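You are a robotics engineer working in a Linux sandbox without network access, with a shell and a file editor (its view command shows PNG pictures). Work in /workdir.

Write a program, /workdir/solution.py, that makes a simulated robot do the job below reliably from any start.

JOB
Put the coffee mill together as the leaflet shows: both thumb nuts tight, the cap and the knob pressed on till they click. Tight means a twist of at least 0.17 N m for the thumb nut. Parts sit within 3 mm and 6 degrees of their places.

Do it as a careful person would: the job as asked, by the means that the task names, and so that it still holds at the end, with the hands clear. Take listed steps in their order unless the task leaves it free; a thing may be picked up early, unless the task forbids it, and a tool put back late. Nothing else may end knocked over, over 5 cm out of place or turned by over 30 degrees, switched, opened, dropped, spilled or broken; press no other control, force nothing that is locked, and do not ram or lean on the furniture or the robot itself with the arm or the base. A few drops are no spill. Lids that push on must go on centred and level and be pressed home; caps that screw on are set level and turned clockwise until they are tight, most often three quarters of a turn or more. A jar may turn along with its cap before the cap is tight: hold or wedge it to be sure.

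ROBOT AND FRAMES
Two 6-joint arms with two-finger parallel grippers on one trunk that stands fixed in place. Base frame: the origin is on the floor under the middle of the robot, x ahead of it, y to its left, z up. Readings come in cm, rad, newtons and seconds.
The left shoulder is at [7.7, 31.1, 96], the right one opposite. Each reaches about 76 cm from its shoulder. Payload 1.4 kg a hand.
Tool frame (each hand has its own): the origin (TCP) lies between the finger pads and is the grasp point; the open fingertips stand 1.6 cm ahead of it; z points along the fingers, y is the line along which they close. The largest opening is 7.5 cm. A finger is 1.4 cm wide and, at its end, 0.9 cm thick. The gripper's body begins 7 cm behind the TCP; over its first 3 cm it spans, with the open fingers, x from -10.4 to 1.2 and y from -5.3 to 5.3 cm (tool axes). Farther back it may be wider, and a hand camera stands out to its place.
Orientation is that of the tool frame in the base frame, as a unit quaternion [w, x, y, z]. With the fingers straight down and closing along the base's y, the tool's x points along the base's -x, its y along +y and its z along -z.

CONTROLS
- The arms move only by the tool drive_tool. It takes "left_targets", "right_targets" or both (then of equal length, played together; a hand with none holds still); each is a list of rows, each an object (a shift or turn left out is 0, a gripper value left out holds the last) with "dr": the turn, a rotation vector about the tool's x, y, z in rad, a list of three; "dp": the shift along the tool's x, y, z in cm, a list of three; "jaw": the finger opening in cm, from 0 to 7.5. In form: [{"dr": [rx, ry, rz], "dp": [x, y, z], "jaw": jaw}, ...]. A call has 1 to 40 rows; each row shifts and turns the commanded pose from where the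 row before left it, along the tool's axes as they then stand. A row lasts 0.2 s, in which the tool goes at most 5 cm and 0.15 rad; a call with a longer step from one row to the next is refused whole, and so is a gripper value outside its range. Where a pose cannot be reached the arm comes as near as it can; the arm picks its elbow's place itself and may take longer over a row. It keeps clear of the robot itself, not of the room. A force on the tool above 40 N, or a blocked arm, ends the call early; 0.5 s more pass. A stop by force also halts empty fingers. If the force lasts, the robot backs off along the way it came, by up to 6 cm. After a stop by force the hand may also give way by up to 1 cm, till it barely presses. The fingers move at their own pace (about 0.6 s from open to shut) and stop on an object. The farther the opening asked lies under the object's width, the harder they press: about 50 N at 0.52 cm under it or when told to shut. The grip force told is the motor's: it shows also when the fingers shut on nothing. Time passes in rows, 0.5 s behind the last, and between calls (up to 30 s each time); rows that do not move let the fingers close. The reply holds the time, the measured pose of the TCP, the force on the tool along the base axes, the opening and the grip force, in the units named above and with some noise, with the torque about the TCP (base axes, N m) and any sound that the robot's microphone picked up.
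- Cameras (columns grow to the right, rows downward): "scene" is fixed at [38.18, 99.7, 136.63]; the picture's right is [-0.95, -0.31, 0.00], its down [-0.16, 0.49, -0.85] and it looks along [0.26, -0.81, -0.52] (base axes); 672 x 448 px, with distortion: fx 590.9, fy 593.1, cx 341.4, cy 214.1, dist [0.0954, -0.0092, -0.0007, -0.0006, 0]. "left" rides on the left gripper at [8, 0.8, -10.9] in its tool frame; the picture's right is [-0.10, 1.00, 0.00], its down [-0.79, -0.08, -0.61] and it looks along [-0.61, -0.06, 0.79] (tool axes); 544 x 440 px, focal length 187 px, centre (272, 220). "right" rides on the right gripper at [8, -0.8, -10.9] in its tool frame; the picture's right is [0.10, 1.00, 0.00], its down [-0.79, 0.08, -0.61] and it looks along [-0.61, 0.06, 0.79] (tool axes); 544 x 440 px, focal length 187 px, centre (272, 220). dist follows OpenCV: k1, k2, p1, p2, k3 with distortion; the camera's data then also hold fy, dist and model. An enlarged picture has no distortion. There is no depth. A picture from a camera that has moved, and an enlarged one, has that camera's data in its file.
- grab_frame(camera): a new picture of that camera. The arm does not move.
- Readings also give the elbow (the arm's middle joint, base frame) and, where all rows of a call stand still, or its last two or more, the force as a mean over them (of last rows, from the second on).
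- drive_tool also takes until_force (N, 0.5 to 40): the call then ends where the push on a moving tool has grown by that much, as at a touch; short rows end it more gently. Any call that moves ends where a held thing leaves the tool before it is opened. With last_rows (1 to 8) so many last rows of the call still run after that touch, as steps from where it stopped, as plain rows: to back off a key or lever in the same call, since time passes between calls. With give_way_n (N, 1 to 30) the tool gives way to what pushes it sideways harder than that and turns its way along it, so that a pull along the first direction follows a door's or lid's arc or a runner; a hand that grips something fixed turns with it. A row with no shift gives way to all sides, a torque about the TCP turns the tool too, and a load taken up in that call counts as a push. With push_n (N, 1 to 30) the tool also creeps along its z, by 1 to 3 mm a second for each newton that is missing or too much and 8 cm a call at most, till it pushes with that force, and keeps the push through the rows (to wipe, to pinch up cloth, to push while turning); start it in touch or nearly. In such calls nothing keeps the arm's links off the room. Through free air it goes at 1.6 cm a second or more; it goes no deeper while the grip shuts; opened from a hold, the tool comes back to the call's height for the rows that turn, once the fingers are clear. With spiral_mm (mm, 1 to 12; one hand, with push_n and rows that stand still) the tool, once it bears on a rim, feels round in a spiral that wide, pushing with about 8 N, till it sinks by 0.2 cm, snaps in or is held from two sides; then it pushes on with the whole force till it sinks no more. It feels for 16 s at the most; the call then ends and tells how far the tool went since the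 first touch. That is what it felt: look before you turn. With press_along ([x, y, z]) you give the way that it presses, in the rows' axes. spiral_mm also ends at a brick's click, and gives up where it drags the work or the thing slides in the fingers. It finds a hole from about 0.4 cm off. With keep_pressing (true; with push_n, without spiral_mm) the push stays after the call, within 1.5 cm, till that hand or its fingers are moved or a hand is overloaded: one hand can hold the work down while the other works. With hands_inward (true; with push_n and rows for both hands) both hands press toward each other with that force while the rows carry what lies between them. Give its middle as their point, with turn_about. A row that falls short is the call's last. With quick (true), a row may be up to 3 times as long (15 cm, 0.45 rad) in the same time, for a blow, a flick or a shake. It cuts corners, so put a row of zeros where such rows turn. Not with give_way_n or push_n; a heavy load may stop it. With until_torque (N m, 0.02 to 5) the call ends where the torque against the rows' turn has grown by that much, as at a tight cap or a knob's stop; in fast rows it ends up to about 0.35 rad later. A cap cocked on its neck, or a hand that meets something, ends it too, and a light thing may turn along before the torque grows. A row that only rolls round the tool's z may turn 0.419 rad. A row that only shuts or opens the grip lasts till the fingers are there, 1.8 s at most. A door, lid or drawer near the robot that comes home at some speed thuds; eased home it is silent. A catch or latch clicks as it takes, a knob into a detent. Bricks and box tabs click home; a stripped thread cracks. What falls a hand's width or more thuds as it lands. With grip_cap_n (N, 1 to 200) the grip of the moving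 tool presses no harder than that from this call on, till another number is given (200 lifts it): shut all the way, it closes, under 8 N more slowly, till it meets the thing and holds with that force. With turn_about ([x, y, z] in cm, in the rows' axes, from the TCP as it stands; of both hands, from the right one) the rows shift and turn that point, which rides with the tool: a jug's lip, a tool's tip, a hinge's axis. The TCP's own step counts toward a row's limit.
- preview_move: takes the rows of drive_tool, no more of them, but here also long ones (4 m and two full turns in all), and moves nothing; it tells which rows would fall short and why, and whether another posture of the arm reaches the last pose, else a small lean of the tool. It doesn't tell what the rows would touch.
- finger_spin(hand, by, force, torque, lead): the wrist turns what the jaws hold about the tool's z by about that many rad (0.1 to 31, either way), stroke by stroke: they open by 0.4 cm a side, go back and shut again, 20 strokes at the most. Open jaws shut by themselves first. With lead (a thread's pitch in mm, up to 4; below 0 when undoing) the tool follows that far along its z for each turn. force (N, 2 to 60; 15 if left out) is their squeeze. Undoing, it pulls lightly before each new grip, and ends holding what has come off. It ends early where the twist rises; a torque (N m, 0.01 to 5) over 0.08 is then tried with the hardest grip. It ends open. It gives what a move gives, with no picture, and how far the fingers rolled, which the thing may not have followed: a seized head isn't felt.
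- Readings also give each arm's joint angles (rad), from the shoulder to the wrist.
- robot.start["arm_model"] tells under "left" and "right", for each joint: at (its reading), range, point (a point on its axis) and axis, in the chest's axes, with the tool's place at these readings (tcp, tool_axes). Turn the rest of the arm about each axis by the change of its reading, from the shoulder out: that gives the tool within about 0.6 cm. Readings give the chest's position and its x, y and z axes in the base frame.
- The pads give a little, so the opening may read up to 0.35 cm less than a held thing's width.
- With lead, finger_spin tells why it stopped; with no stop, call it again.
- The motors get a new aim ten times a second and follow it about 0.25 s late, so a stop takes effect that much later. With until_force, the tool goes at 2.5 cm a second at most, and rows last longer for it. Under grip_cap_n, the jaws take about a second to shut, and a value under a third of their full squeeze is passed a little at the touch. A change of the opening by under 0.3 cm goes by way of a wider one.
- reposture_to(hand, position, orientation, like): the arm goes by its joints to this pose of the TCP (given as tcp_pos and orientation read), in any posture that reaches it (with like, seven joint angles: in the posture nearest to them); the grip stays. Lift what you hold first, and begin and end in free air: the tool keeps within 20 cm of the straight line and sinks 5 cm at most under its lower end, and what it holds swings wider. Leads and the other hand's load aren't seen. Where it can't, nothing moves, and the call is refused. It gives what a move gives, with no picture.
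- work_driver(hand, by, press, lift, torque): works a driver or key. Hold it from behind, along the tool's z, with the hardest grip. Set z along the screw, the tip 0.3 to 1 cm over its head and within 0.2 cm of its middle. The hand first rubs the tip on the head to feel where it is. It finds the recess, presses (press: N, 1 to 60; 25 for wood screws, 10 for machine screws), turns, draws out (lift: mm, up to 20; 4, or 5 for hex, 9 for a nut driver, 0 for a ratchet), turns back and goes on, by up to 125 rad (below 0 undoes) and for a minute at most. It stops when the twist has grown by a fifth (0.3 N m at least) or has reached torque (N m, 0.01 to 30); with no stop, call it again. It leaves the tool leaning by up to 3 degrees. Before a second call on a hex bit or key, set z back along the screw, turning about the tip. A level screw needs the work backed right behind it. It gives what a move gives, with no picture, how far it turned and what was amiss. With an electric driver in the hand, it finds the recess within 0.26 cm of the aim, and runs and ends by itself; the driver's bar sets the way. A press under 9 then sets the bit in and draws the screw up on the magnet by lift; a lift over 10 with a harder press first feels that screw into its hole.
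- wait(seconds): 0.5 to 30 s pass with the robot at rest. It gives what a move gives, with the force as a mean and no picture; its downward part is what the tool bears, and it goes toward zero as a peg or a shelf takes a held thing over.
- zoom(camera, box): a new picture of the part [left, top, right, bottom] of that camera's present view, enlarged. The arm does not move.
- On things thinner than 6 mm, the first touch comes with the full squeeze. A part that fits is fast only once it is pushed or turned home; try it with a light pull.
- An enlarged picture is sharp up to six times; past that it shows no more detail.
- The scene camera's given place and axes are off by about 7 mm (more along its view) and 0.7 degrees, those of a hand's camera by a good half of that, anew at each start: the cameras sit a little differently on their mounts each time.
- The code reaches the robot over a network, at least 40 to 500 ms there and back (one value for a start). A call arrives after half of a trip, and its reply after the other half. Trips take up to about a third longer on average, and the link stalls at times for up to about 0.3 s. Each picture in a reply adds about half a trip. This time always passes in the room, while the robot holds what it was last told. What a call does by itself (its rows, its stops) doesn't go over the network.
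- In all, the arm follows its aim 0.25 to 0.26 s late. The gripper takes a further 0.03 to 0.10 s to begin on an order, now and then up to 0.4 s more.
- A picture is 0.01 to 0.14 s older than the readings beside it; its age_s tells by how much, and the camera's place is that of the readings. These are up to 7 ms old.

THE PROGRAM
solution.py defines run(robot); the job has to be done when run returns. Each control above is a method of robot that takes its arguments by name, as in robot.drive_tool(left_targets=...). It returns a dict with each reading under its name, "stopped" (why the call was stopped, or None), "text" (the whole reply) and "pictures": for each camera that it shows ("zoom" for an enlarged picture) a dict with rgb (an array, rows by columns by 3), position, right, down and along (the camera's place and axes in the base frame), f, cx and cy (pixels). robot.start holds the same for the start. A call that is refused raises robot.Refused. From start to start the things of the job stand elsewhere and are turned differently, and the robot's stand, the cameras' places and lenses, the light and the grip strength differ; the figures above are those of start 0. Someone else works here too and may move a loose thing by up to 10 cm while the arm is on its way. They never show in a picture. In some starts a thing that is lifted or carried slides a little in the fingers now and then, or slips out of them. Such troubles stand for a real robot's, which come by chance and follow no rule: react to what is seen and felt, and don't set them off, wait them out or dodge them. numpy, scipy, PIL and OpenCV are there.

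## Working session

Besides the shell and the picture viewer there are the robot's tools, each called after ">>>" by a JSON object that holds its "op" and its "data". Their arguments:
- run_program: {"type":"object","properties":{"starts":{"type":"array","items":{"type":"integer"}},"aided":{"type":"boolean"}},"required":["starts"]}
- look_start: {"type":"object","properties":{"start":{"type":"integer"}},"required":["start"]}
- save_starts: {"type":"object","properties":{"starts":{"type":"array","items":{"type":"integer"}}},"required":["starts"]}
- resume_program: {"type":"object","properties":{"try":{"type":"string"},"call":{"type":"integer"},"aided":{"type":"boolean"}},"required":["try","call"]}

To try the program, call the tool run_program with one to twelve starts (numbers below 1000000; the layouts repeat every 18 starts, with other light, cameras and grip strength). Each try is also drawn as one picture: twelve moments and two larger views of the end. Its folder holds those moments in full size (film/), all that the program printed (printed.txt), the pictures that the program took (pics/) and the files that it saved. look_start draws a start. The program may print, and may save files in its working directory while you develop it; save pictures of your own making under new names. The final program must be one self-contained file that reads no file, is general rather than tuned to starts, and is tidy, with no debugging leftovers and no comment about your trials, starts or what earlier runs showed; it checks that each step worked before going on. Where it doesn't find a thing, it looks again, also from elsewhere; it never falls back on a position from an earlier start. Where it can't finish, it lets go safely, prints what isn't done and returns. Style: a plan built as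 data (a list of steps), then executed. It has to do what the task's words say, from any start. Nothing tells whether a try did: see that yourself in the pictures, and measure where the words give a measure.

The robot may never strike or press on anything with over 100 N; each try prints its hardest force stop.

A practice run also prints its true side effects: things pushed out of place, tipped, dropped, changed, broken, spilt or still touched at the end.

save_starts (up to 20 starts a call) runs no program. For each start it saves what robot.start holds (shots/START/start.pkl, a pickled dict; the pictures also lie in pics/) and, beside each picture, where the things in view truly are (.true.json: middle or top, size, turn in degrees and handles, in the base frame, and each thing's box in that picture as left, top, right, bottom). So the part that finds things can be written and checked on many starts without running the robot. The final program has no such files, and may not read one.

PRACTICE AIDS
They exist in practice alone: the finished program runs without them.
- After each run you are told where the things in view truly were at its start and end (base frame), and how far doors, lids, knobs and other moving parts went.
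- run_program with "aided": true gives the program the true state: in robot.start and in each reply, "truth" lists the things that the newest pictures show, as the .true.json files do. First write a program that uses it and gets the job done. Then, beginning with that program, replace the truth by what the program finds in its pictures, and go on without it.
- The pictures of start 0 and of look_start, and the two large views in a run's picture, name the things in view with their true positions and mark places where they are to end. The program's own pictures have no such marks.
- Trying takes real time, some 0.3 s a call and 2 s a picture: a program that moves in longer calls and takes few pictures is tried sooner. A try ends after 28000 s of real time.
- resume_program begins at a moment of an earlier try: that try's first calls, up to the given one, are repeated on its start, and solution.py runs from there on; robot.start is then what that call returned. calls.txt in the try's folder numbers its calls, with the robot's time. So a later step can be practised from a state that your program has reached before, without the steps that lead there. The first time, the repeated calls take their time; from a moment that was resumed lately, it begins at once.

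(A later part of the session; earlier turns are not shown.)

```bash
cd /workdir && cat src/f_bench.py src/g_room.py
```

```text
# ---------------------------------------------------------------- what is known about the work bench

GOOD_MATCH, FAIR_MATCH = 0.68, 0.55
COLOUR_TOLERANCE = 0.3


class Part(Body):
    def __init__(self, kind, T):
        super().__init__(kind.name, kind.shape, T)
        self.kind = kind
        self.seat = None    # the seat that it is in, or on its way into
        self.toppled = lean_of(T) > 30 * DEG
        self.seen_from = T[:3, 3] + UP
        self.clicked = False


class Bench:
    """The mill, the trays and the parts, as the hand cameras have seen them."""

    def __init__(self, robot):
        self.left, self.right = self.arms = Arm(robot, "left"), Arm(robot, "right")
        self.left.other, self.right.other = self.right, self.left
        self.mill, self.trays, self.parts, self.stands = None, [], [], []

    @property
    def solids(self):
        return [self.mill] * bool(self.mill) + self.parts + self.stands

    @property
    def screens(self):
        """Everything that may hide something from a camera."""
        return self.solids + [body for arm in self.arms for body in (arm.fingers, arm.palm)]

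    def on_floor(self, spots):
        """The spots moved up or down on to the mill, tray or table beneath them."""
        spots = np.array(spots, float).reshape(-1, 3)
        spots[:, 2] = TABLE
        for tray in self.trays:
            spots[(np.abs(apply(inv(tray.world), spots)) < TRAY.high)[:, :2].all(1), 2] += TRAY_FLOOR
        spots[(np.abs(apply(inv(self.mill.T), spots))[:, :2] < (7.5, 5.5)).all(1), 2] += MILL_TOP
        return spots

    def beside_mill(self, arm):
        return self.mill.place + (0, math.copysign(27, arm.base[1]), 0)

    def place_camera(self, arm):
        """Finds from the sight of its own fingers where a camera sits on its hand."""
        picture, nominal = arm.picture(apply(arm.T, (0, 0, -1.0)), 4.6), arm.camera.T
        shifts = np.vstack([level_grid(UP * z, 1.2, 0.15) for z in np.arange(-1.6, 1.7, 0.2)])
        scores = Outline(picture, arm.fingers, [arm.palm], 120).scores(shifts @ arm.T[:3, :3].T, 0.1)
        arm.camera.T = shifted(nominal, -shifts[np.argmax(scores)])
        fit = Fit([(picture, arm.fingers)], {arm.camera: (nominal, spread([0.4, 0.4, 0.6], 0.3))}, [arm.palm])
        if fit.match(arm.fingers) < FAIR_MATCH:
            arm.camera.T = nominal
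            raise Trouble(f"the {arm.side} camera does not make out its fingers")

    def find_mill(self, arm):
        """Searches the whole view for the mill. The first sight of it fixes the frame for both arms."""
        picture, prior, screens = arm.picture(), arm.prior(), [arm.fingers, arm.palm]
        spots = level_grid((arm.base[0] + 48, 0, TABLE), 36, 0.6)
        spots = spots[picture.inside(picture.project(spots), 30) & (np.abs(spots[:, 0] - arm.base[0] - 48) < 22)]
        probe = Body("mill", MILL)

        def attempt():
            priors = {arm.tool: prior, probe: (probe.T, spread([5, 5, 0.01], [0.01, 0.01, 10]))}
            for width in (1.6, 0.5):
                fit = Fit([(picture, probe)], priors, screens, width)
            return fit.match(probe), fit

        if best_of(probe, search(picture, MILL, spots, yaws(-90, 110, 8), 0.7, screens, 8), attempt, [arm.tool])[0] < 0.62:
            arm.tool.T = prior[0]
            raise Trouble("the mill is not to be seen")
        self.mill = self.mill or Body("mill", MILL, pose(probe.place, yaw_of(probe.T)))
        arm.tool.T = self.mill.T @ inv(probe.T) @ arm.T
        arm.learn(Fit([(picture, self.mill), (arm.picture(self.mill.place + 5 * UP, 10), self.mill)], {arm.tool: prior}, screens))

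    def orient(self, arm):
        """Takes a picture and learns from the mill and the trays in it where the hand truly is, and if the mill has shifted."""
        picture, prior, mill = arm.picture(), arm.prior(), self.mill.T
        marks, doubt = [self.mill] + self.trays, np.linalg.inv(prior[1])
        width = float(np.clip(2 * math.sqrt(doubt[:3, :3].trace() + 400 * doubt[3:, 3:].trace()), 0.5, 2.0))
        rng, results = np.random.default_rng(0), []

        def attempt(tool, place, band, freedom=1.0):
            arm.tool.T, self.mill.T = tool, place
            priors = {arm.tool: prior, self.mill: (place, spread([0.03 * freedom] * 2 + [1e-4], [1e-4, 1e-4, 0.3 * freedom]))}
            for band in [band] + [0.4] * (band > 0.9 or bool(results)):
                fit = Fit([(picture, mark) for mark in marks], priors, self.screens, band)
            worst = min([fit.match(mark) for mark in marks if sum(map(len, fit.support.get(mark, []))) > 100], default=1)
            results.append((fit.match(*marks) - max(0.0, FAIR_MATCH - worst) - 0.1 * (freedom > 1), fit, arm.T, self.mill.T))
            return results[-1][0]

        guesses = [prior[0] @ from_twist(1.5 * bool(k) * rng.multivariate_normal(np.zeros(6), doubt)) for k in range(12)]
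        if not any(attempt(tool, mill, width + 0.1 * k) > GOOD_MATCH for k, tool in enumerate(guesses)) and self.trays:
            arm.tool.T = prior[0]
            if max(result[0] for result in results) < 0.6:
                turns = yaws(yaw_of(mill) / DEG, 64, 8)
                for place in search(picture, MILL, level_grid(mill[:3, 3], 12, 0.6), turns, 0.7, [arm.fingers, arm.palm], 4):
                    attempt(prior[0], place, 1.6, 40)
        score, fit, arm.tool.T, self.mill.T = max(results, key=lambda result: result[0])
        if score < 0.5:
            arm.tool.T, self.mill.T = prior[0], mill
            raise Trouble(f"the {arm.side} camera does not make out the mill and the trays")
        arm.learn(fit)
        return picture

    def find_tray(self, arm):
        """Searches the arm's side of the mill for a tray."""
        picture = self.orient(arm)
        spots = level_grid(self.beside_mill(arm), 12, 0.5)
        spots = spots[picture.inside(picture.project(spots), 80)]
        tray = Body("tray", TRAY)

        def attempt():
            for width in (1.2, 0.4):
                fit = Fit([(picture, tray), (picture, self.mill)],
                          {arm.tool: arm.prior(), tray: (tray.T, spread([2, 2, 0.01], [0.01, 0.01, 5]))}, self.screens, width)
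            arm.tool.T = arm.prior()[0]
            return fit.match(tray), fit

        if best_of(tray, search(picture, TRAY, spots, yaws(-90, 70, 2.5), 0.5, self.screens, 5), attempt)[0] < 0.62:
            raise Trouble(f"no tray is to be seen on the {arm.side}")
        tray.T = pose((*tray.place[:2], TABLE), yaw_of(tray.T))
        self.trays.append(tray)
        return tray

    def fit_resting(self, part, picture, width):
        """Fits a part that rests on a level floor; tells how well its edges and its colour agree."""
        turn = [2, 2, 10] if part.toppled else [0.1, 2 if part.name == "crank" else 0.1, 10 if part.kind.period else 0.01]
        axes = np.kron(np.eye(2), part.T[:3, :3] if part.toppled else np.eye(3))
        fit = Fit([(picture, part)], {part: (part.T, axes.T @ spread([0.6, 0.6, width / 6], turn) @ axes)}, self.screens, width)
        return fit.match(part) - max(0.0, colour_gap(picture, part, self.screens) - COLOUR_TOLERANCE), fit

    def candidates(self, kind, lean, picture, middle, radius):
        """The few likeliest poses round a place for a part whose axis leans by so many degrees, as parts."""
        shape = kind.shape
        period = 360 if lean % 180 else kind.period * (kind.name not in ("spindle", "cone burr"))
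        slack = 0.3 if period and shape.reach > 4 else 0.17
        turns = [leaning(yaw, lean * DEG) for yaw in np.arange(0, max(period, 1) * DEG, 1.6 * slack / shape.reach)]
        spots = self.on_floor(level_grid(middle, radius, 1.3 * slack))
        if kind.name == "crank":
            spots = np.vstack([spots, spots + UP])
        uv = picture.project(spots + apply(shape.resting(0 * UP, turns[0]), shape.middle))
        keep = picture.inside(uv, 5)
        keep &= kind.colour_gap(hues(picture.smooth[tuple(np.clip(uv, 0, picture.size - 1).astype(int).T[::-1])])) < 2.25 * COLOUR_TOLERANCE
        keep &= picture.near_edge(uv, 0.6 * min(shape.high - shape.low) * picture.f / norm(middle - picture.camera.place))
        for body in [self.mill] + self.parts:
            keep &= body.shape.distance(apply(inv(body.world), spots + 0.6 * UP)) > 0.5
        parts = [Part(kind, T) for T in search(picture, shape, spots[keep], turns, slack, self.screens, 10)]
        parts = [part for part in parts if share_in_sight(picture.camera.place, part, self.screens) > 0.55][:6]
        scores = {part: self.fit_resting(part, picture, 2 * slack)[0] for part in parts}
        return sorted([part for part in parts if scores[part] > 0.5], key=scores.get, reverse=True)[:3]

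    def find_part(self, arm, kind, leans, picture, middle, radius):
        """Searches round a place for a part not yet known, and checks it in enlarged pictures."""
        scores = {}
        for lean in leans:
            for part in self.candidates(kind, lean, picture, middle, radius):
                if (score := self.examine(arm, part)) > FAIR_MATCH + 0.03 * part.toppled:
                    scores[part] = score
                    break
        part = max(scores, key=scores.get, default=None)
        if part:
            part.seen_from = arm.camera.place
            self.add(part)
        return part

    def add(self, part):
        """Notes a part and, at the first sight of it, the stand that it has on its tray."""
        self.parts.append(part)
        if part.name in STANDS and not any(stand.name == part.name + " stand" for stand in self.stands):
            self.stands.append(Body(part.name + " stand", STANDS[part.name], part.T))

    def examine(self, arm, part, width=0.3):
        """Fits a resting part to an enlarged picture of it."""
        shape = part.shape
        picture = arm.picture(apply(part.world, shape.middle), shape.reach + 0.6)
        first, angles = part.T, (0, 30, -30) if part.name in ("spindle", "cone burr") and not part.toppled else (0,)
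        score, _ = best_of(part, [first @ pose(turn=angle * DEG) for angle in angles], lambda: self.fit_resting(part, picture, width))
        part.T = min(part.kind.twins(part.T), key=lambda twin: norm(gap_between(first, twin)[3:]))
        return score


# ---------------------------------------------------------------- keeping clear of things

@functools.lru_cache(maxsize=None)
def hand_points(jaw):
    """Points on the outside of a hand, the closer together the nearer to its fingertips."""
    fingers = hand_shape(jaw, FINGER_BULK)
    fine, coarse = fingers.skin(0.5), fingers.skin(1.0)
    return np.vstack([fine[fine[:, 2] > -2], coarse[coarse[:, 2] <= -2], HAND_BULK.skin(1.3)])


def backed(tool, distance):
    return tool @ pose((0, 0, -distance))


def poised(tool):
    """Where a hand waits before it reaches for a part."""
    return shifted(backed(tool, 4.5), 1.5 * UP)


def between(a, b, spacing):
    count = int(size_of(gap_between(a, b)) / spacing) + 1
    return [blend(a, b, (k + 1) / count) for k in range(count)]


def shortest_path(nodes, linked):
    """The poses that lead from the first node to the second one in few and short legs, or None."""
    length = np.array([[size_of(gap_between(a, b)) for b in nodes] for a in nodes])
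    heap, reached = [(0.0, 0.0, [0])], set()
    while heap:
        _, cost, path = heapq.heappop(heap)
        last = path[-1]
        if last in reached or (len(path) > 1 and not linked(nodes[path[-2]], nodes[last])):
            continue
        if last == 1:
            return [nodes[k] for k in path[1:]]
        reached.add(last)
        for k in set(range(len(nodes))) - reached:
            total = cost + length[last, k] + 4
            heapq.heappush(heap, (total + length[k, 1] + 4 * (k != 1), total, path + [k]))
    return None


@dataclass
class Grasp:
    """A way to take a part from one pose to another."""

    arm: Arm
    score: float
    hold: np.ndarray    # the tool in the part's frame
    source: np.ndarray  # the part's poses, of all that look the same
    goal: np.ndarray


class Planner(Bench):
    """Chooses grasps and ways for the hands."""

    berth = 8.0     # the room that the arms keep between them

    def obstacles(self, *skipped):
        walls = [Body("tray", TRAY_WALLS, tray.T) for tray in self.trays] + [Body("robot", ROBOT_BODY)]
        return [body for body in self.solids + walls if body not in skipped]

    @staticmethod
    def room(points, poses, obstacles):
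        """For the table and each obstacle, and for each pose, how far the points stay from it, up to 3 cm."""
        cloud = np.stack([apply(T, points) for T in poses])
        low, high = cloud.min(1), cloud.max(1)
        room = np.full((len(obstacles) + 1, len(poses)), 3.0)
        room[-1] = np.minimum(low[:, 2] - TABLE, 3)
        for row, body in zip(room, obstacles):
            corners = apply(body.world, list(itertools.product(*zip(body.shape.low, body.shape.high))))
            near, far, back = corners.min(0) - 3, corners.max(0) + 3, inv(body.world)
            for k in np.flatnonzero((high > near).all(1) & (low < far).all(1)):
                close = cloud[k][((cloud[k] > near) & (cloud[k] < far)).all(1)]
                row[k] = body.shape.distance(apply(back, close)).min(initial=3.0)
        return room

    def comfort(self, arm, poses, jaw, obstacles, bend=0.0):
        """How well the arm can work at all of these tool poses, with its elbow bent so far at least; -inf if it cannot."""
        aside = wrap(heading_of(poses[0]) - arm.azimuth(poses[0][:3, 3]))
        if abs(aside) > 85 * DEG or abs(poses[0][2, 1]) > 0.2 or poses[0][2, 2] > 0.05:
            return -math.inf
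        q, ease = None, 0.45
        for T in poses:
            q = arm.joints_for(T, q)
            if q is None or q[2] < bend:
                return -math.inf
            ease = min(ease, arm.linkage.ease(q))
        room = self.room(hand_points(round(jaw, 1)), poses, obstacles).min(1)
        if room.min() < -0.08 or ease < 0.08:
            return -math.inf
        return 3 * ease - 0.4 * aside ** 2 - (np.maximum(1.2 - room, 0) ** 2).sum() - 15 * max(0.12 - room.min(), 0)

    def ways_to_hold(self, part, T, lift, snug=False, bend=0.0):
        """The ways of holding a part that is at T and comes or goes by lift, as grasps that leave it where it is."""
        kind, obstacles, twins, ways = part.kind, self.obstacles(part), part.kind.twins(T), {}
        for arm, (number, hold) in itertools.product(self.arms, enumerate(kind.holds(part.toppled))):
            comforts = [self.comfort(arm, [tool, shifted(tool, lift), poised(tool)], kind.opening(snug), obstacles, bend)
                        for tool in np.array(twins) @ hold]
            if max(comforts) > -math.inf:
                twin, tilt = twins[np.argmax(comforts)], math.pi - lean_of(hold)
                ways[arm, number] = Grasp(arm, max(comforts) - 1.5 * (tilt - 33 * DEG) ** 2, hold, twin, twin)
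        return ways

    def stroke(self, arm, place, hold, jaw, obstacles):
        """The widest range of headings, from high to low, through which a hand can swing round a place."""
        middle = arm.azimuth(place)
        best, run, q = [], [], None
        for heading in middle + np.arange(88, -89, -2) * DEG:
            tool = pose(place, heading) @ hold
            q = arm.joints_for(tool, q)
            steady = q is not None and arm.linkage.ease(q) > 0.15 and q[2] > ELBOW_STEADY
            fits = steady and self.room(hand_points(jaw), [tool], obstacles).min() > 0.22
            run = run + [heading] if fits else []
            best = max(best, run, key=len)
        return (best[0], best[-1]) if best else (middle, middle)

    @staticmethod
    def best_grasp(sources, goals):
        """The best of the ways to hold a part that suit both its source and its goal, or None."""
        grasps = [Grasp(way.arm, way.score + goals[key].score, way.hold, way.source, goals[key].goal)
                  for key, way in sources.items() if key in goals]
        return max(grasps, key=lambda grasp: grasp.score, default=None)

    def free_spots(self, part, arms):
        """Places on the trays with room for the part and a hand, those first that are near to all of the arms."""
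        spots = np.vstack([apply(tray.T, level_grid(UP * TRAY_FLOOR, 15, 1.5)) for tray in self.trays])
        room = np.min([body.shape.distance(apply(inv(body.world), spots)) - 2 for body in self.solids if body is not part], axis=0)
        inner = np.max([(TRAY.high - np.abs(apply(inv(tray.T), spots)))[:, :2].min(1) - 1.3 for tray in self.trays], axis=0)
        spots = spots[np.minimum(room, inner) > min(part.shape.high[:2]) + 0.5]
        far = np.max([np.linalg.norm((spots - arm.base)[:, :2], axis=1) for arm in arms], axis=0)
        chosen = []
        for spot in spots[np.argsort(far)]:
            if all(norm(spot - other) > 3.5 for other in chosen):
                chosen.append(spot)
        return chosen

    def route(self, arm, goal, jaw):
        """Waypoints that take the hand and its load to the goal, with more room the farther they are from both ends."""
        points, other = hand_points(round(jaw, 1)), arm.other
        if arm.held:
            points = np.vstack([points, apply(arm.held.T, arm.held.kind.skin)])
        obstacles = self.obstacles(arm.held) + [other.fingers, Body("hand", HAND_BULK, other.T)]
        apart = min(arm.gap_to_other(arm.q) - 0.5, self.berth - 2)
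        ends = [(T[:3, 3], self.room(points, [T], obstacles).min()) for T in (arm.T, goal)]

        def passable(poses, growth):
            places = np.array([T[:3, 3] for T in poses])
            wanted = np.min([room - 0.1 + growth * np.linalg.norm(places - end, axis=1) for end, room in ends], axis=0)
            if (self.room(points, poses, obstacles).min(0) < np.minimum(wanted, 1.3 + 4 * growth)).any():
                return False
            q = None
            return all((q := arm.joints_for(T, q)) is not None and arm.gap_to_other(q) > apart for T in poses[::-3])

        stops = [shifted(T, rise * UP + pull * unit((arm.base - T[:3, 3]) * [1, 1, 0]))
                 for T in (arm.T, goal) for rise in (0, 4, 9, 15, 22) for pull in (0, 7, 15) if rise or pull]
        stops += [backed(T, back) for T in (arm.T, goal) for back in (5, 10)]
        for growth in (0.3, 0.1, 0.0):
            nodes = [arm.T, goal] + [T for T in stops if passable([T], growth)]
            path = shortest_path(nodes, lambda a, b: passable(between(a, b, 1.5), growth))
            if path:
                return path
        raise Trouble(f"the {arm.side} hand finds no free way")

    def make_way(self, arm, poses):
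        """Rests the other hand if it is near where this one is to go."""
        joints = [arm.joints_for(T) for T in poses]
        if any(q is not None and arm.gap_to_other(q) < self.berth for q in joints):
            self.rest(arm.other)

    def travel(self, arm, goal, jaw=None):
        self.make_way(arm, between(arm.T, goal, 8))
        arm.move(*self.route(arm, goal, max(arm.jaw, jaw or 0)), jaw=jaw)

    @staticmethod
    def viewpoint(arm, middle, heading, distance, height, tilt):
        """The tool pose that has the camera at a level distance from a place and a height over the table."""
        eye = np.r_[middle[:2] - distance * np.array([math.cos(heading), math.sin(heading)]), TABLE + height]
        return finger_pose(arm.camera.T[:3, 3], eye, heading, tilt * DEG)

    def rest(self, arm):
        """Takes a hand out of the way, to its own side."""
        goal = tool_pose((30, 1.4 * arm.base[1], 100), 0, 20 * DEG)
        if size_of(gap_between(arm.T, goal)) > 4:
            arm.move(*self.route(arm, goal, arm.jaw))

    def watch(self, arm, part, work=()):
        """Puts a hand where its camera has a side view of a part on the mill, or of where the other hand is to hold it."""
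        other, middle = arm.other, self.mill.place
        busy = [q for T in (other.T, *work) if (q := other.joints_for(T)) is not None]
        tool = work[-1] if work else other.T
        points = apply(tool @ part.T if work else part.world, part.kind.skin)
        screens = [body for body in self.solids if body is not part] + [Body("hand", shape, tool) for shape in (other.fingers.shape, PALM)]
        views = []
        for aside, distance in itertools.product(range(-35, 36, 10), (35, 41, 47)):
            heading = arm.azimuth(middle) + aside * DEG
            view = self.viewpoint(arm, middle, heading, distance, 27, 40)
            seen = len(in_sight(apply(view, arm.camera.T[:3, 3]), points, screens))
            views.append((seen * (0.3 + abs(math.sin(heading - heading_of(tool)))) / distance, view))
        for _, view in sorted(views, key=lambda entry: -entry[0]):
            if self.comfort(arm, [view], OPEN, self.obstacles()) > -1 and \
                    all(arm.gap_to_other(arm.joints_for(view), q) > self.berth + 1 for q in busy):
                if size_of(gap_between(arm.T, view)) > 4:
                    arm.move(*self.route(arm, view, OPEN), jaw=OPEN)
                    self.orient(arm)
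                    arm.learn(Fit([(arm.picture(middle + 6 * UP, 10), self.mill)], {arm.tool: arm.prior()}, self.screens))
                return
        self.rest(arm)
```

```bash
cd /workdir && cat src/h_scout.py src/i_hands.py
```

```text
# ---------------------------------------------------------------- looking round

class Scout(Planner):
    """Takes the cameras to where they can find things."""

    def get_bearings(self):
        """Finds the cameras on the hands, then the mill, a tray on each side of it and the parts on the trays."""
        for arm in self.arms:
            side = np.sign(arm.base[1])
            views = [tool_pose((x, side * y, 101), -side * heading * DEG, tilt * DEG)
                     for x, y, heading, tilt in ((36, 22, 15, 25), (32, 26, 30, 32), (33, 15, 0, 32), (38, 32, 45, 25))]
            self.try_views(arm, views, lambda: (self.place_camera(arm), self.find_mill(arm)))
        for arm in self.arms:
            middle = self.beside_mill(arm)
            views = [self.viewpoint(arm, middle, arm.azimuth(middle) + aside * DEG, distance, 32, 30)
                     for aside, distance in ((0, 30), (25, 32), (-25, 32), (0, 24))]
            self.try_views(arm, views, lambda: self.find_tray(arm))
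        self.look_round(lambda: not self.missing(), at_first=True)

    def try_views(self, arm, views, action):
        for attempt, view in enumerate(views, 1):
            try:
                self.travel(arm, view, OPEN)
                return action()
            except Trouble:
                if attempt == len(views):
                    raise

    def missing(self):
        return [kind for kind in KINDS.values() for _ in range(kind.count - sum(part.kind is kind for part in self.parts))]

    def look_over(self, arm, middle, aside, at_first):
        """Searches the bench round a place for the parts whose places are not known. At first they all stand upright."""
        view = self.viewpoint(arm, middle, arm.azimuth(middle) + aside * DEG, 28, 31, 30)
        if size_of(gap_between(arm.T, view)) > 6:
            self.travel(arm, view, OPEN)
        self.orient(arm)
        picture = arm.picture(middle + 3 * UP, 17)
        for kind in self.missing():
            self.find_part(arm, kind, (0,) if at_first else (0, *kind.leans), picture, middle, 17)

    def look_round(self, done, at_first=False):
        """Looks over the trays from several sides, then over the table round them, till done tells that it is enough."""
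        places = [(arm, tray.place, aside) for aside in (0, 25, -25) for arm, tray in zip(self.arms, self.trays)]
        if not at_first:
            places += [(arm, self.mill.place + (ahead, math.copysign(out, arm.base[1]), 0), 0)
                       for ahead, out in ((-10, 8), (-8, 40), (10, 12)) for arm in self.arms]
        for place in places:
            if done():
                break
            with contextlib.suppress(Trouble):
                self.look_over(*place, at_first)

    def find(self, kind):
        """A loose part of the kind, looked for from more and more places if none is known."""
        def loose():
            return [part for part in self.parts if part.kind is kind and not part.seat]

        self.look_round(loose)
        if not loose():
            raise Trouble(f"the {kind.name} is nowhere to be seen")
        return loose()[0]


# ---------------------------------------------------------------- handling parts

GRIP_FORCE = 40
LIFT = 2.5 * UP


def carrying(arm, T):
    """The tool pose that has the held part at T."""
    return T @ inv(arm.held.T)


class Handler(Scout):
    """Picks parts up, keeps track of them in the fingers and puts them down."""

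    def reach_for(self, arm, part, hold, jaw):
        """Brings the open fingers round a part, looking at it once more on the way."""
        self.travel(arm, poised(part.T @ hold), OPEN if not part.seat else jaw)
        self.orient(arm)
        first, ray = part.T, unit(part.place - part.seen_from)
        for depth in (0, 0.9, -0.9, 1.8, -1.8):
            part.T = shifted(first, depth * ray)
            if self.examine(arm, part, 0.6) > (GOOD_MATCH - 0.05 if depth else 0.5):
                break
        else:
            self.parts.remove(part)
            raise Trouble(f"the {part.name} is not where it was")
        target = part.T @ hold
        arm.move(shifted(backed(target, 1.5), 0.5 * UP), jaw=jaw, step=2)
        arm.move(shifted(target, 0.1 * UP), step=0.7)
        arm.settle(target, 0.2, 0.13, 1.5, apply(arm.T, FINGER_CORNER))

    def grip(self, part, grasp):
        arm, kind = grasp.arm, part.kind
        part.T = grasp.source
        jaw = kind.opening(bool(part.seat))
        self.reach_for(arm, part, grasp.hold, jaw)
        if not -0.6 < arm.shut(GRIP_FORCE) - kind.width < 0.35:
            arm.open(jaw)
            self.withdraw(arm)
            raise Trouble(f"the fingers did not get hold of the {kind.name}")
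        part.attach(arm.tool)
        arm.held = part
        part.T = shifted(part.T, (0, -apply(part.T, kind.grip)[1], 0))

    def pick(self, part, grasp):
        self.grip(part, grasp)
        grasp.arm.move(shifted(grasp.arm.T, LIFT), step=1.2)
        self.inspect(grasp.arm)

    @staticmethod
    def in_hand(part, slide):
        """What is known of a held part: the pads centre it and keep it parallel, but it may slide and swing between them."""
        about = part.T @ pose(part.kind.grip)
        to_tool = np.kron(np.eye(2), part.T[:3, :3])
        to_tool[:3, 3:] = np.cross(np.eye(3), about[:3, 3] - part.T[:3, 3]).T @ part.T[:3, :3]
        return part.T, to_tool.T @ spread([slide, 0.06, slide], [2, 10 * slide, 2]) @ to_tool

    def inspect(self, arm):
        """Finds from an enlarged picture how the part sits in the fingers."""
        part, first = arm.held, arm.held.T
        picture = arm.picture(apply(part.world, part.shape.middle), part.shape.reach + 0.8)
        down = unit(-arm.T[2, :3] * (1, 0, 1))
        ahead, grip = np.cross((0, 1, 0), down), apply(first, part.kind.grip)

        def attempt():
            moved = part.T is not first
            fit = Fit([(picture, part)], {part: self.in_hand(part, 0.25)}, self.screens, 0.35)
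            return fit.match(part) - 0.03 * moved, fit

        slides = [0 * down, 0.45 * down, 0.9 * down, -0.5 * down, 0.6 * ahead, -0.6 * ahead]
        starts = [shifted(turned(first, (0, swing * DEG, 0), grip), slide) for slide in slides for swing in (0, 12, -12)]
        starts += [T for swing in (0, 6, -6) for T in part.kind.swung(turned(first, (0, swing * DEG, 0), grip))[1:]]
        return best_of(part, [first] + starts[1:], attempt)[0]

    def release(self, arm):
        part, arm.held = arm.held, None
        arm.relax()
        part.attach(None)
        arm.follow([arm.T], part.kind.opening(True), free=False)
        self.withdraw(arm)

    @staticmethod
    def withdraw(arm):
        """Draws the open fingers back, or out by another way if they are caught."""
        for way in (-arm.T[:3, 2], UP, arm.T[:3, 1], -arm.T[:3, 1], -arm.T[:3, 2]):
            first = arm.T
            arm.move(shifted(first, 1.5 * way), step=0.8, free=False)
            if gap_between(first, arm.T)[:3] @ way > 0.5 or not arm.strained:
                break
            arm.relax()
        else:
            raise Caught(f"the {arm.side} hand is caught")
        arm.move(shifted(backed(arm.T, 2.5), UP))
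        arm.open()

    def put_down(self, arm, T):
        """Sets the held part down and looks at it; one that had toppled may end up any way round, and is searched for anew."""
        part = arm.held
        self.travel(arm, carrying(arm, shifted(T, LIFT)))
        self.orient(arm)
        self.inspect(arm)
        arm.move(carrying(arm, shifted(T, 0.4 * UP)), step=1)
        arm.settle(carrying(arm, shifted(T, 0.4 * UP)), 0.5, 0.3, 1.5, part.place)
        arm.follow([carrying(arm, shifted(T, 0.15 * UP)), carrying(arm, T)], free=False, push=-(1.5 + part.kind.weight) * UP)
        self.release(arm)
        if not part.toppled:
            part.T = pose(self.on_floor(part.place)[0], yaw_of(part.T))
            self.orient(arm)
        if part.toppled or self.examine(arm, part, 0.5) < 0.5:
            self.parts.remove(part)

    def has_room(self, part, T):
        return self.room(part.kind.skin, [shifted(T, 0.2 * UP)], self.obstacles(part)).min() > 0.15

    def set_aside(self, arm):
        """Puts the held part down wherever there is room for it and for the hand."""
        part, obstacles = arm.held, self.obstacles(arm.held)
        stance = part.world[:3, :3] if part.toppled else np.eye(3)
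        for spot in self.free_spots(part, self.arms):
            poses = [T for turn in yaws(0, 360, 15) if self.has_room(part, T := part.shape.resting(spot, turn @ stance))]
            comforts = [self.comfort(arm, [carrying(arm, shifted(T, rise)) for rise in (0.3 * UP, LIFT)],
                                     part.kind.opening(True), obstacles) for T in poses]
            if max(comforts, default=-math.inf) > -2:
                return self.put_down(arm, poses[np.argmax(comforts)])
        raise Trouble(f"there is no room to put the {part.name} down")

    def relay(self, part, poses, goals=None):
        """Moves a part to the first of the poses that a hand can take it to, and another on to one of the goals; tells if it did."""
        sources = self.ways_to_hold(part, part.T, LIFT)
        for T in poses if sources else []:
            ways = self.ways_to_hold(part, T, LIFT) if self.has_room(part, T) else {}
            if self.best_grasp(ways, goals or ways) and (grasp := self.best_grasp(sources, ways)):
                self.pick(part, grasp)
                self.put_down(grasp.arm, grasp.goal)
                return True
        return False

    def stand_up(self, part):
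        """Turns a toppled part as far upright as a hand can, near the robot, and lets it tip on to its foot."""
        places = [(spot, arm.azimuth(spot) + turn * DEG) for arm in self.arms for spot in self.free_spots(part, [arm])[:4]
                  for turn in (0, 180)]
        leans = np.arange(lean_of(part.T) / DEG - 70, lean_of(part.T) / DEG, 5).clip(0)
        if not self.relay(part, [part.shape.resting(spot, leaning(heading, lean * DEG)) for lean in leans for spot, heading in places]):
            self.parts.remove(part)
            raise Trouble(f"no hand can stand the {part.name} up")

    def waystations(self, part):
        """Poses on the trays for a part that one hand passes to the other, or takes anew from another side."""
        if part.toppled:
            return [part.shape.resting(spot, leaning(arm.azimuth(spot) + turn * DEG, lean_of(part.T))) for arm in self.arms
                    for spot in self.free_spots(part, [arm])[:8] for turn in (0, 30, -30, 60, -60)]
        spots = self.free_spots(part, self.arms)[:12] if part.name != "spindle" else []
        return [pose(spot, yaw_of(part.T) + turn * DEG) for spot in spots for turn in (0, 35, -35, 70, -70)[:5 if part.kind.period > 90 else 1]]

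    def fetch(self, kind, goal, way_out):
        """Gets a part into a hand that can also take it to a goal, first standing it up or moving it nearer if need be."""
        for _ in range(6):
            part = self.find(kind)
            if part.toppled and kind.name != "spindle":
                self.stand_up(part)
                continue
            sources = self.ways_to_hold(part, part.T, LIFT)
            for bend in (ELBOW_STEADY - 0.15, 0.0):
                goals = self.ways_to_hold(part, goal, way_out, True, bend)
                if grasp := self.best_grasp(sources, goals):
                    self.pick(part, grasp)
                    return grasp.arm
                if goals and self.relay(part, self.waystations(part), goals):
                    break
            else:
                self.parts.remove(part)
                break
        raise Trouble(f"no hand can take the {kind.name} to its place")
```

```bash
cd /workdir && cat src/j_fit.py
```

```text
# ---------------------------------------------------------------- putting the mill together

@dataclass(frozen=True)
class Seat:
    """Where a part belongs. Distances are in cm along the way in, counted back from the seat."""

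    part: str
    guide: str          # the thing in whose frame the position is given
    position: tuple
    clear: float        # from here on the part touches nothing
    mouth: float        # here the close fit begins
    loose: float = 0.0  # it slides as far as here, and has to be pushed, pressed or screwed on the rest of the way
    rock: float = 0.0   # degrees, by which it is turned to and fro where it catches
    way: tuple = (0, 0, -1)
    nose: tuple = (0, 0, 0)     # the point of the part that goes in first


class Fitter(Handler):
    """Takes parts to their seats."""

    def mounted(self, name):
        return next(body for body in self.solids if body.name == name)

    def guide(self, seat):
        return self.mounted(seat.guide)

    def part_in(self, seat):
        return next((part for part in self.parts if part.seat is seat), None)

    def way(self, seat):
        return self.guide(seat).world[:3, :3] @ seat.way

    def at(self, seat, distance, like=None):
        """The part's pose at a distance from its seat; of those that look the same, the one turned most like a pose."""
        T = self.guide(seat).world @ pose(np.subtract(seat.position, np.multiply(distance, seat.way)))
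        if like is None:
            return T
        turn, period = yaw_of(inv(T) @ like), KINDS[seat.part].period * DEG
        return T @ pose(turn=turn - wrap(turn, period) if period else turn)

    def distance(self, part, seat):
        return float((self.at(seat, 0)[:3, 3] - part.place) @ self.way(seat))

    def before(self, part, seat):
        """Whether a part is on the line into a seat, and not far from it."""
        distance = self.distance(part, seat)
        return distance < seat.clear + 3 and norm(part.place - self.at(seat, distance)[:3, 3]) < 2

    def measure(self, part, seat, pictures, starts, prior, width):
        """Fits a part, the thing that it goes on and both hands to pictures, from the best of several first poses."""
        guide = self.guide(seat)
        marks = [part, self.mill] + [body for body in self.parts
                                     if body is not part and guide is not self.mill and guide in (body, body.parent)]
        priors = {hand.tool: hand.prior() for hand in self.arms}
        if guide is not self.mill:
            priors[guide] = guide.T, spread(0.05, [1, 1, 3])

        def attempt():
            fit = Fit(list(itertools.product(pictures, marks)), {**priors, part: prior()}, self.screens, width)
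            return fit.match(part), fit

        match, fit = best_of(part, starts, attempt, list(priors))
        for hand in self.arms:
            hand.learn(fit)
        return match

    def sight(self, arm, seat):
        """Measures with both cameras where the held part is, and the thing that it goes on."""
        part = arm.held
        point = apply(part.world, seat.nose) + self.way(seat) * np.clip(self.distance(part, seat) - seat.mouth - 1, -1, 1)
        radius = max(3.2, 1.1 * part.shape.reach * (part.name != "spindle"))
        if part.name == "crank":
            point = apply(part.world, part.shape.middle)
        pictures = [arm.picture()] + [hand.picture(point, radius + 1.5 * (hand is not arm)) for hand in self.arms]
        if seat.guide == "crank":
            self.find_crank(pictures + [arm.other.picture(self.guide(seat).place, 10)])
        if self.measure(part, seat, pictures, part.kind.swung(part.T), lambda: self.in_hand(part, 0.15), 0.45) < 0.3:
            raise Trouble(f"the {part.name} is not to be made out in the fingers")

    def find_crank(self, pictures):
        """Finds where the mounted crank points, since it turns at a light touch."""
        spindle, crank = self.mounted("spindle"), self.mounted("crank")

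        def attempt():
            fit = Fit([(picture, crank) for picture in pictures], {spindle: (spindle.T, spread(0.05, [1, 1, 4]))}, self.screens, 0.5)
            return fit.match(crank), fit

        first, match = spindle.T, attempt()[0]
        turns = [first @ pose(turn=angle * DEG) for angle in range(0, 360, 6)]
        if match > 0.45 or best_of(spindle, turns, attempt)[0] < max(0.5, match + 0.15):
            spindle.T = first

    def straighten(self):
        """Takes the spindle to stand upright in its bearing, as it does when a hand leads it there."""
        spindle = self.mounted("spindle")
        spindle.T = pose(spindle.T[:3, 3] * UP, yaw_of(spindle.T))

    def present(self, arm, seat):
        """Carries the held part to just before the mouth of its seat."""
        part, obstacles = arm.held, self.obstacles(arm.held)

        def merits(twin):
            ends = [carrying(arm, self.at(seat, distance, twin)) for distance in (seat.loose, seat.clear + 2)]
            return [self.comfort(arm, ends, part.kind.opening(True), things) for things in (obstacles, [])]

        like = max(part.kind.twins(self.at(seat, 0)), key=merits)

        def tool(distance):
            return carrying(arm, self.at(seat, distance, like))

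        def nose():
            return apply(part.world, seat.nose)

        self.make_way(arm, [tool(seat.loose)])
        self.travel(arm, tool(seat.clear + 2))
        self.watch(arm.other, part, [tool(seat.loose), tool(seat.mouth + 0.5)])
        self.orient(arm)
        self.inspect(arm)
        self.sight(arm, seat)
        if size_of(gap_between(arm.T, tool(seat.clear + 2))) > 1.5:
            self.travel(arm, tool(seat.clear + 2))
        arm.settle(tool(seat.clear + 1.6), 0.2, 0.5, 1.5, nose(), self.way(seat))
        if seat.clear > seat.mouth:
            arm.move(tool(seat.mouth + 3), step=1.5)
            arm.settle(tool(seat.mouth + 2.5), 0.15, 0.5, 1.0, nose(), self.way(seat))
        arm.move(tool(seat.mouth + 0.75), step=0.6)

    def insert(self, arm, seat):
        """Lines the held part up and slides it in. Where it catches, it draws back a little and lines it up anew."""
        part, like = arm.held, arm.held.world
        for attempt in range(7):
            self.sight(arm, seat)
            if part.seat and seat.guide == "spindle":
                self.straighten()
            way = self.way(seat)
            aside = 0.08 * (attempt > 1) * rot(way * 2.5 * attempt) @ self.mill.T[:3, 0]

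            def tool(distance):
                return shifted(carrying(arm, self.at(seat, distance, like)), aside)

            if not part.seat and abs(way[2]) < 0.5:
                arm.settle(tool(seat.mouth + 0.4), 0.07, 0.25, 1.0, apply(part.world, seat.nose), way)
            elif not part.seat and not arm.dip(tool(seat.mouth), apply(part.world, seat.nose), way):
                arm.move(tool(seat.mouth + 1.5), tool(seat.mouth + 0.75), step=0.6)
                continue
            force, sweep = part.kind.weight * abs(way[2]) + 2.5, min(0.25 + 0.06 * attempt, 0.35 if seat.guide == "spindle" else 0.5)
            left = seat.loose + self.feed(arm, tool(seat.loose), way, force, sweep, seat.rock * DEG)
            if left < seat.loose + 0.3 and not self.on_course(arm, seat):
                left = seat.mouth
            part.seat = seat if left < max(seat.mouth - 0.9, seat.loose + 0.3) else None
            if left < seat.loose + 0.3 or (attempt > 1 and left < seat.mouth - 1.5 and seat.guide == "spindle"):
                return
            arm.move(tool(left + 0.5 if part.seat else seat.mouth + 0.7), step=0.5, free=False)
        raise Trouble(f"the {part.name} does not go in")

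    def on_course(self, arm, seat):
        """Whether the held part has gone in with the hand, and has neither slid up in the fingers nor passed beside its seat."""
        part, way = arm.held, self.way(seat)
        if seat.mouth - seat.loose < 1:
            self.inspect(arm)
        gap = gap_between(self.at(seat, seat.loose, part.world), part.world)
        return -0.55 < gap[:3] @ way < 0.7 and norm(np.cross(gap[3:], way)) < 12 * DEG

    @staticmethod
    def feed(arm, home, way, force, sweep=0.15, rock=0.0):
        """Moves the tool leg by leg to a pose and tells what is left of the way.

        Where it is held up, it pushes lightly and feels round in a spiral as wide as the sweep, turning to and fro.
        """
        def left():
            return float((home[:3, 3] - arm.T[:3, 3]) @ way)

        arm.brace(shifted(arm.T, way))
        leg = 0.8
        while left() > 0.35:
            before = left()
            goal, leg = max(0.15, before - leg), 1.2
            arm.move(shifted(home, -goal * way), step=0.45, free=False)
            if left() > goal + 0.45 or left() > before - 0.1:
                before, across = left(), unit(np.cross(way, (1, 0.3, 0.2)))
                here, pivot = shifted(home, -before * way), (arm.held or arm.tool).place
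                arm.follow([shifted(turned(here, rock * math.sin(4 * a) * way, pivot), sweep * math.sin(a) * rot(7 * a * way) @ across)
                            for a in np.linspace(0, math.pi, 30)], free=False, push=force * way)
                if left() > before - 0.25:
                    return left()
        arm.follow([shifted(home, -0.5 * left() * way)] * 2, free=False, push=force * way)
        return left()

    def locate(self, arm, part, seat, far):
        """Looks along the way into a seat, out to a distance, for a part that no hand holds; tells if it is there."""
        way, shape, like = self.way(seat), part.shape, part.world
        middle = apply(self.at(seat, far / 2, like), shape.middle)
        self.orient(arm)
        pictures = [hand.picture(middle, shape.reach + far / 2 + 0.5) for hand in self.arms]
        distances = np.arange(0, far, 0.08)
        part.T = self.at(seat, far / 2, like)
        outlines = [outline for picture in pictures if len(outline := Outline(picture, part, self.screens)) > 10]
        scores = sum(len(outline) * outline.scores(np.outer(far / 2 - distances, way), 0.1) for outline in outlines)
        starts = [T for distance in {0.0, seat.loose, distances[np.argmax(scores)]} for T in part.kind.swung(self.at(seat, distance, like))]
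        return self.measure(part, seat, [arm.picture()] + pictures, starts, lambda: (part.T, spread(0.15, 3)), 0.35) > 0.45

    def take_hold(self, part, seat):
        """Grips a part that is already on its way into its seat."""
        ways = self.ways_to_hold(part, part.T, self.way(seat) * (self.distance(part, seat) - seat.loose), True)
        grasp = self.best_grasp(ways, ways)
        if grasp is None:
            raise Trouble(f"no hand can get at the {part.name}")
        self.grip(part, grasp)
        return grasp.arm

    def bring(self, seat):
        """Slides a part into a seat, from wherever it is, and tells the arm that holds it."""
        arm = next((arm for arm in self.arms if arm.held), None)
        if arm is None and self.part_in(seat):
            arm = self.take_hold(self.part_in(seat), seat)
        elif arm is None:
            arm = self.fetch(KINDS[seat.part], self.at(seat, seat.loose), -self.way(seat) * (seat.clear - seat.loose + 2))
        if not arm.held.seat:
            self.present(arm, seat)
        self.insert(arm, seat)
        return arm

    def within(self, part, seat, distance):
        return self.distance(part, seat) < 1.2 * distance + 0.33

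    def confirm(self, arm, part, seat, distance):
        """Checks that a part which has been let go is within a distance of its seat, from elsewhere if need be."""
        first = part.world
        far = float(np.clip(self.distance(part, seat), seat.loose, seat.clear)) + 0.6
        for again, hand in enumerate((arm, arm, arm.other)):
            part.T = first
            if again:
                self.watch(hand, part)
            if self.locate(hand, part, seat, seat.clear if again == 2 else far):
                break
        else:
            self.parts.remove(part)
            raise Trouble(f"the {part.name} is not to be seen in its place")
        part.seat = seat
        if not self.within(part, seat, distance):
            raise Trouble(f"the {part.name} is {self.distance(part, seat) - distance:.1f} cm short of its place")
```

```bash
cd /workdir && cat src/k_steps.py src/z_run.py
```

```text
# ---------------------------------------------------------------- the kinds of step

PITCH = 0.08            # of the studs' thread
TURNING_JAW = 3.15      # the opening with which the fingers swing back round a nut
TIGHT = 0.17            # N m
TWIST_OF_JOINTS = 0.07  # what the joints' friction adds to the twist that is read
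NUT_HOLD = finger_pose(FINGER_CORNER, np.array([0.2, 0, 0.75]), 0, 60 * DEG)


class NutTurner:
    """The hand that has most room to swing round a thumb nut on its stud, between a high and a low heading."""

    def __init__(self, bench, seat):
        self.bench, self.seat, self.nut = bench, seat, bench.part_in(seat)
        place, obstacles = bench.at(seat, 0)[:3, 3], bench.obstacles(self.nut)
        strokes = [(arm, *bench.stroke(arm, place, NUT_HOLD, TURNING_JAW, obstacles)) for arm in bench.arms]
        self.arm, high, low = max(strokes, key=lambda stroke: stroke[1] - stroke[2])
        if high - low < 20 * DEG:
            raise Trouble("no hand has room to turn the thumb nut")
        spare = max(0.0, high - low - 84 * DEG) / 2
        self.high, self.low, self.middle = high - spare, low + spare, (high + low) / 2

    @property
    def advance(self):
        return PITCH * (self.high - self.low) / (2 * math.pi)

    @property
    def left(self):
        return self.bench.distance(self.nut, self.seat)

    def tool(self, heading):
        return pose(self.bench.at(self.seat, max(self.left, 0))[:3, 3], heading) @ NUT_HOLD

    def miss(self, heading):
        return norm(gap_between(self.arm.T, self.tool(heading), self.nut.place + UP)[:3])

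    def swing(self, end, rate=0.14, **options):
        start = heading_of(self.arm.T)
        headings = start + (end - start) * eased(int(abs(end - start) / rate) + 1)
        self.arm.follow([self.tool(heading) for heading in headings], free=False, **options)
        if self.arm.jaw < self.nut.kind.width - 0.6 or self.miss(end) > 1.8:
            raise Trouble("the fingers came off the thumb nut")

    def swing_back(self, look=False):
        self.swing(self.high, jaw=TURNING_JAW, jaw_first=True)
        self.arm.resync()
        if look:
            self.gauge()
        if self.miss(self.high) > 0.33:
            self.arm.settle(self.tool(self.high), 0.25, 0.2, 3, self.nut.place + UP, tries=3)

    def gauge(self):
        """Measures how high the nut between the fingers is, and where the hand is."""
        bench, arm, nut = self.bench, self.arm, self.nut
        pictures = arm.picture(), arm.picture(nut.place + UP, 3.2)
        nut.T = bench.at(self.seat, self.left)
        priors = {arm.tool: arm.prior(), nut: (nut.T, spread([0.02, 0.02, 0.1], 0.5))}
        arm.learn(Fit(list(itertools.product(pictures, (bench.mill, nut))), priors, bench.screens, 0.45))

    def approach(self):
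        self.bench.make_way(self.arm, [self.tool(heading) for heading in (self.high, self.middle, self.low)])
        self.nut.T = pose(self.nut.place, self.middle)
        self.bench.reach_for(self.arm, self.nut, NUT_HOLD, TURNING_JAW)

    def run_down(self):
        """Some strokes with a light grip, bearing down till the thread has caught; tells whether the nut got stiff."""
        for count in range(int(np.clip((self.left - 0.05) / self.advance, 2, 8))):
            self.swing_back(look=not count)
            try:
                self.swing(self.low, jaw=0, jaw_first=True, grip_cap_n=12, push=-1.5 * UP * (self.left > 0.47))
            except Slipped:
                return True
            self.nut.T = shifted(self.nut.T, -self.advance * UP)
            if self.miss(self.low) > 0.6 and self.high - self.low > 45 * DEG:
                self.low += 6 * DEG
            if self.arm.twist(self.nut.place) > 0.15:
                return True
        return False

    def pull_tight(self):
        """One slow stroke with a firm grip; tells whether the twist stayed above what is asked."""
        self.swing_back()
        with contextlib.suppress(Slipped):
            self.arm.shut(36)
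        twists = []
        for heading in np.arange(self.high - 6 * DEG, self.low, -6 * DEG):
            with contextlib.suppress(Slipped):
                self.swing(heading, 0.04)
            twists.append(self.arm.twist(self.nut.place) - TWIST_OF_JOINTS)
            if sum(twist > TIGHT for twist in twists) > 4 or twists[-1] > 0.5:
                break
        self.twists = twists
        return sum(twist > TIGHT for twist in twists) > 1

    def leave(self):
        self.arm.relax()
        self.swing(self.middle, jaw=TURNING_JAW, jaw_first=True)
        self.bench.withdraw(self.arm)


class Assembler(Fitter):
    """Each public method is a kind of step. It checks its work, and may be called again after trouble."""

    def fit(self, seat):
        """Puts a part on as far as it slides."""
        part = self.part_in(seat)
        if not part or any(arm.held for arm in self.arms) or not self.within(part, seat, seat.loose):
            arm = self.bring(seat)
            part = arm.held
            if part.kind.period and seat.guide == "spindle":
                self.square_up(arm, seat)
            self.release(arm)
            self.confirm(arm, part, seat, seat.loose)
        if part.name == "spindle":
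            part.T = self.at(seat, 0) @ pose(turn=wrap(yaw_of(inv(self.at(seat, 0)) @ part.T), math.pi / 2))
        if not seat.loose:
            part.attach(self.guide(seat))

    def push_home(self, seat):
        """Pushes the grounds cup in by its knob, with shut fingers."""
        self.fit(seat)
        part, way = self.part_in(seat), self.way(seat)
        home = finger_pose(FINGER_NOSE, apply(self.at(seat, 0), (0, -2.67, 1.6)), yaw_of(self.at(seat, 0)) + math.pi / 2, 44 * DEG)
        out = self.distance(part, seat)
        arm = max(self.arms, key=lambda hand: self.comfort(hand, [home, shifted(home, -way * (out + 2))], 0.4, []))
        self.travel(arm, shifted(home, -way * (out + 2)), 0.4)
        self.orient(arm)
        arm.settle(shifted(home, -way * (out + 1)), 0.2, 0.4, 2, arm.T[:3, 3], way)
        part.T = self.at(seat, self.feed(arm, home, way, 5))
        arm.move(shifted(arm.T, -3 * way + 3 * UP), jaw=OPEN)
        self.confirm(arm, part, seat, 0)
        part.attach(self.mill)

    def press_on(self, seat):
        """Puts a part on its pin and presses harder and harder till it clicks."""
        part = self.part_in(seat)
        if not (part and part.clicked):
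            arm = self.bring(seat)
            part, start = arm.held, arm.T
            for force in range(6, 25, 3):
                arm.follow([start] * 2, free=False, push=-force * UP)
                if part.clicked or self.distance(part, seat) < -1.2:
                    break
            arm.relax()
            if not part.clicked:
                raise Trouble(f"the {part.name} did not click")
        for arm in self.arms:
            if arm.held:
                self.square_up(arm, seat)
                self.release(arm)
        self.confirm(self.nearest_arm(part), part, seat, 0)
        part.attach(self.guide(seat))

    def nearest_arm(self, part):
        return min(self.arms, key=lambda arm: norm(arm.T[:3, 3] - part.place))

    def square_up(self, arm, seat):
        """Leads the spindle, by the part in hand, till it stands upright and square to the mill, the crank along it."""
        spindle = self.mounted("spindle")
        pointer = spindle if seat.part == "cone burr" else self.mounted("crank")
        for _ in range(3 + 5 * (seat.guide == "crank")):
            self.sight(arm, seat)
            error = np.clip(wrap(yaw_of(self.mill.T) - yaw_of(pointer.world)), -0.35, 0.35) * (seat.part != "spindle cap")
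            middle = apply(spindle.world, UP * (arm.held.place - spindle.place))
            aside = (self.mill.place - middle) * (1, 1, 0)
            if abs(error) < (4 if pointer is spindle else 1.5) * DEG and norm(aside) < 0.16:
                return
            arm.move(shifted(turned(arm.T, error * UP, middle), aside), step=0.4, free=False)
            self.straighten()
            spindle.T = spindle.T @ pose(turn=error)

    def tighten(self, seat):
        """Runs a nut down with a light grip, stroke by stroke, then turns it with a firm one till it is tight."""
        self.fit(seat)
        turner = NutTurner(self, seat)
        turner.approach()
        for _ in range(20):
            stiff = turner.run_down()
            turner.gauge()
            if (stiff or turner.left < 0.06) and turner.pull_tight() and turner.left < 0.16 and turner.pull_tight():
                break
        else:
            raise Trouble("the thumb nut does not get tight")
        turner.leave()
        self.confirm(turner.arm, turner.nut, seat, 0)
        turner.nut.attach(self.mill)

    def recover(self, seat, trouble):
        """After trouble, gets the hands into a state from which the step can be tried again."""
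        if "other arm" in str(trouble):
            self.berth += 2
        for arm in self.arms:
            part = arm.held
            if part and (isinstance(trouble, Slipped) or arm.jaw < part.kind.width - 0.6):
                self.release(arm)
                if self.before(part, seat) or part.seat:
                    self.confirm(arm, part, seat, seat.clear)
                else:
                    self.parts.remove(part)
            elif part and not part.seat and part.name != "spindle":
                if self.before(part, seat):
                    arm.move(shifted(arm.T, self.way(seat) * (self.distance(part, seat) - seat.clear - 2)), step=1, free=False)
                self.set_aside(arm)
            elif not part and arm.jaw < OPEN - 0.3:
                arm.open(max(arm.jaw, KINDS[seat.part].opening(True)))
                self.withdraw(arm)

    def stand_down(self):
        """Lets go of anything that is still held, where it is safe, and takes the hands clear."""
        for arm in self.arms:
            with contextlib.suppress(*FAULTS):
                if arm.held and arm.held.seat:
                    self.release(arm)
                elif arm.held:
                    self.set_aside(arm)
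            with contextlib.suppress(*FAULTS):
                self.rest(arm)


# ---------------------------------------------------------------- the plan

ATTEMPTS = 6


def build_plan():
    """The leaflet's pictures in their order, as (kind of step, seat)."""
    cup = Seat("grounds cup", "mill", (0, -5.5, 1.46), clear=8.6, mouth=8.6, loose=4.6, way=(0, 1, 0), nose=(0, 8.6, 1.8))
    nuts = [Seat("thumb nut", "mill", (x, 0, 9.85), clear=1.37, mouth=1.37, loose=0.62) for x in (-STUD_X, STUD_X)]
    return [
        ("fit", cup),
        ("push_home", cup),
        ("fit", Seat("spindle", "mill", (0, 0, 6.1), clear=3.4, mouth=1.8)),
        ("fit", Seat("cone burr", "spindle", (0, 0, 2.12), clear=11.7, mouth=11.7, rock=6)),
        ("fit", Seat("ring burr", "mill", (0, 0, POCKET_FLOOR), clear=12.1, mouth=1.55, rock=3)),
        ("fit", Seat("coil spring", "spindle", (0, 0, 5.7), clear=8.1, mouth=8.1)),
        ("fit", Seat("hopper", "mill", (0, 0, MILL_TOP), clear=10.6, mouth=1.8, rock=1.5)),
        *[(action, nut) for nut in nuts for action in ("fit", "tighten")],
        ("fit", Seat("hopper cover", "spindle", (0, 0, 8.25), clear=5.55, mouth=5.55)),
        ("fit", Seat("setting ring", "spindle", (0, 0, 10.35), clear=3.45, mouth=3.45)),
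        ("fit", Seat("crank", "spindle", (0, 0, 11.55), clear=2.25, mouth=2.25, rock=6)),
        ("press_on", Seat("spindle cap", "spindle", (0, 0, 12.85), clear=0.95, mouth=0.95, loose=0.25)),
        ("press_on", Seat("crank knob", "crank", (CRANK_PIN_X, 0, CRANK_BAR), clear=1.8, mouth=1.8, loose=0.25)),
    ]


def execute(bench, plan):
    """Does the steps in their order, each in a few attempts at most, and strikes those that are done from the plan."""
    failures = 0
    while plan and failures < ATTEMPTS:
        action, seat = plan[0]
        try:
            getattr(bench, action)(seat)
            del plan[0]
            failures = 0
        except FAULTS as trouble:
            print(f"{action} {seat.part}: {trouble}")
            failures += 1
            with contextlib.suppress(*FAULTS):
                bench.recover(seat, trouble)


def run(robot):
    bench, plan = Assembler(robot), build_plan()
    try:
        bench.get_bearings()
        execute(bench, plan)
        bench.stand_down()
    except (Caught, *FAULTS) as trouble:
        print(trouble)
    print("Not done: " + ", ".join(f"{action} {seat.part}" for action, seat in plan) if plan else "The mill is put together.")
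```

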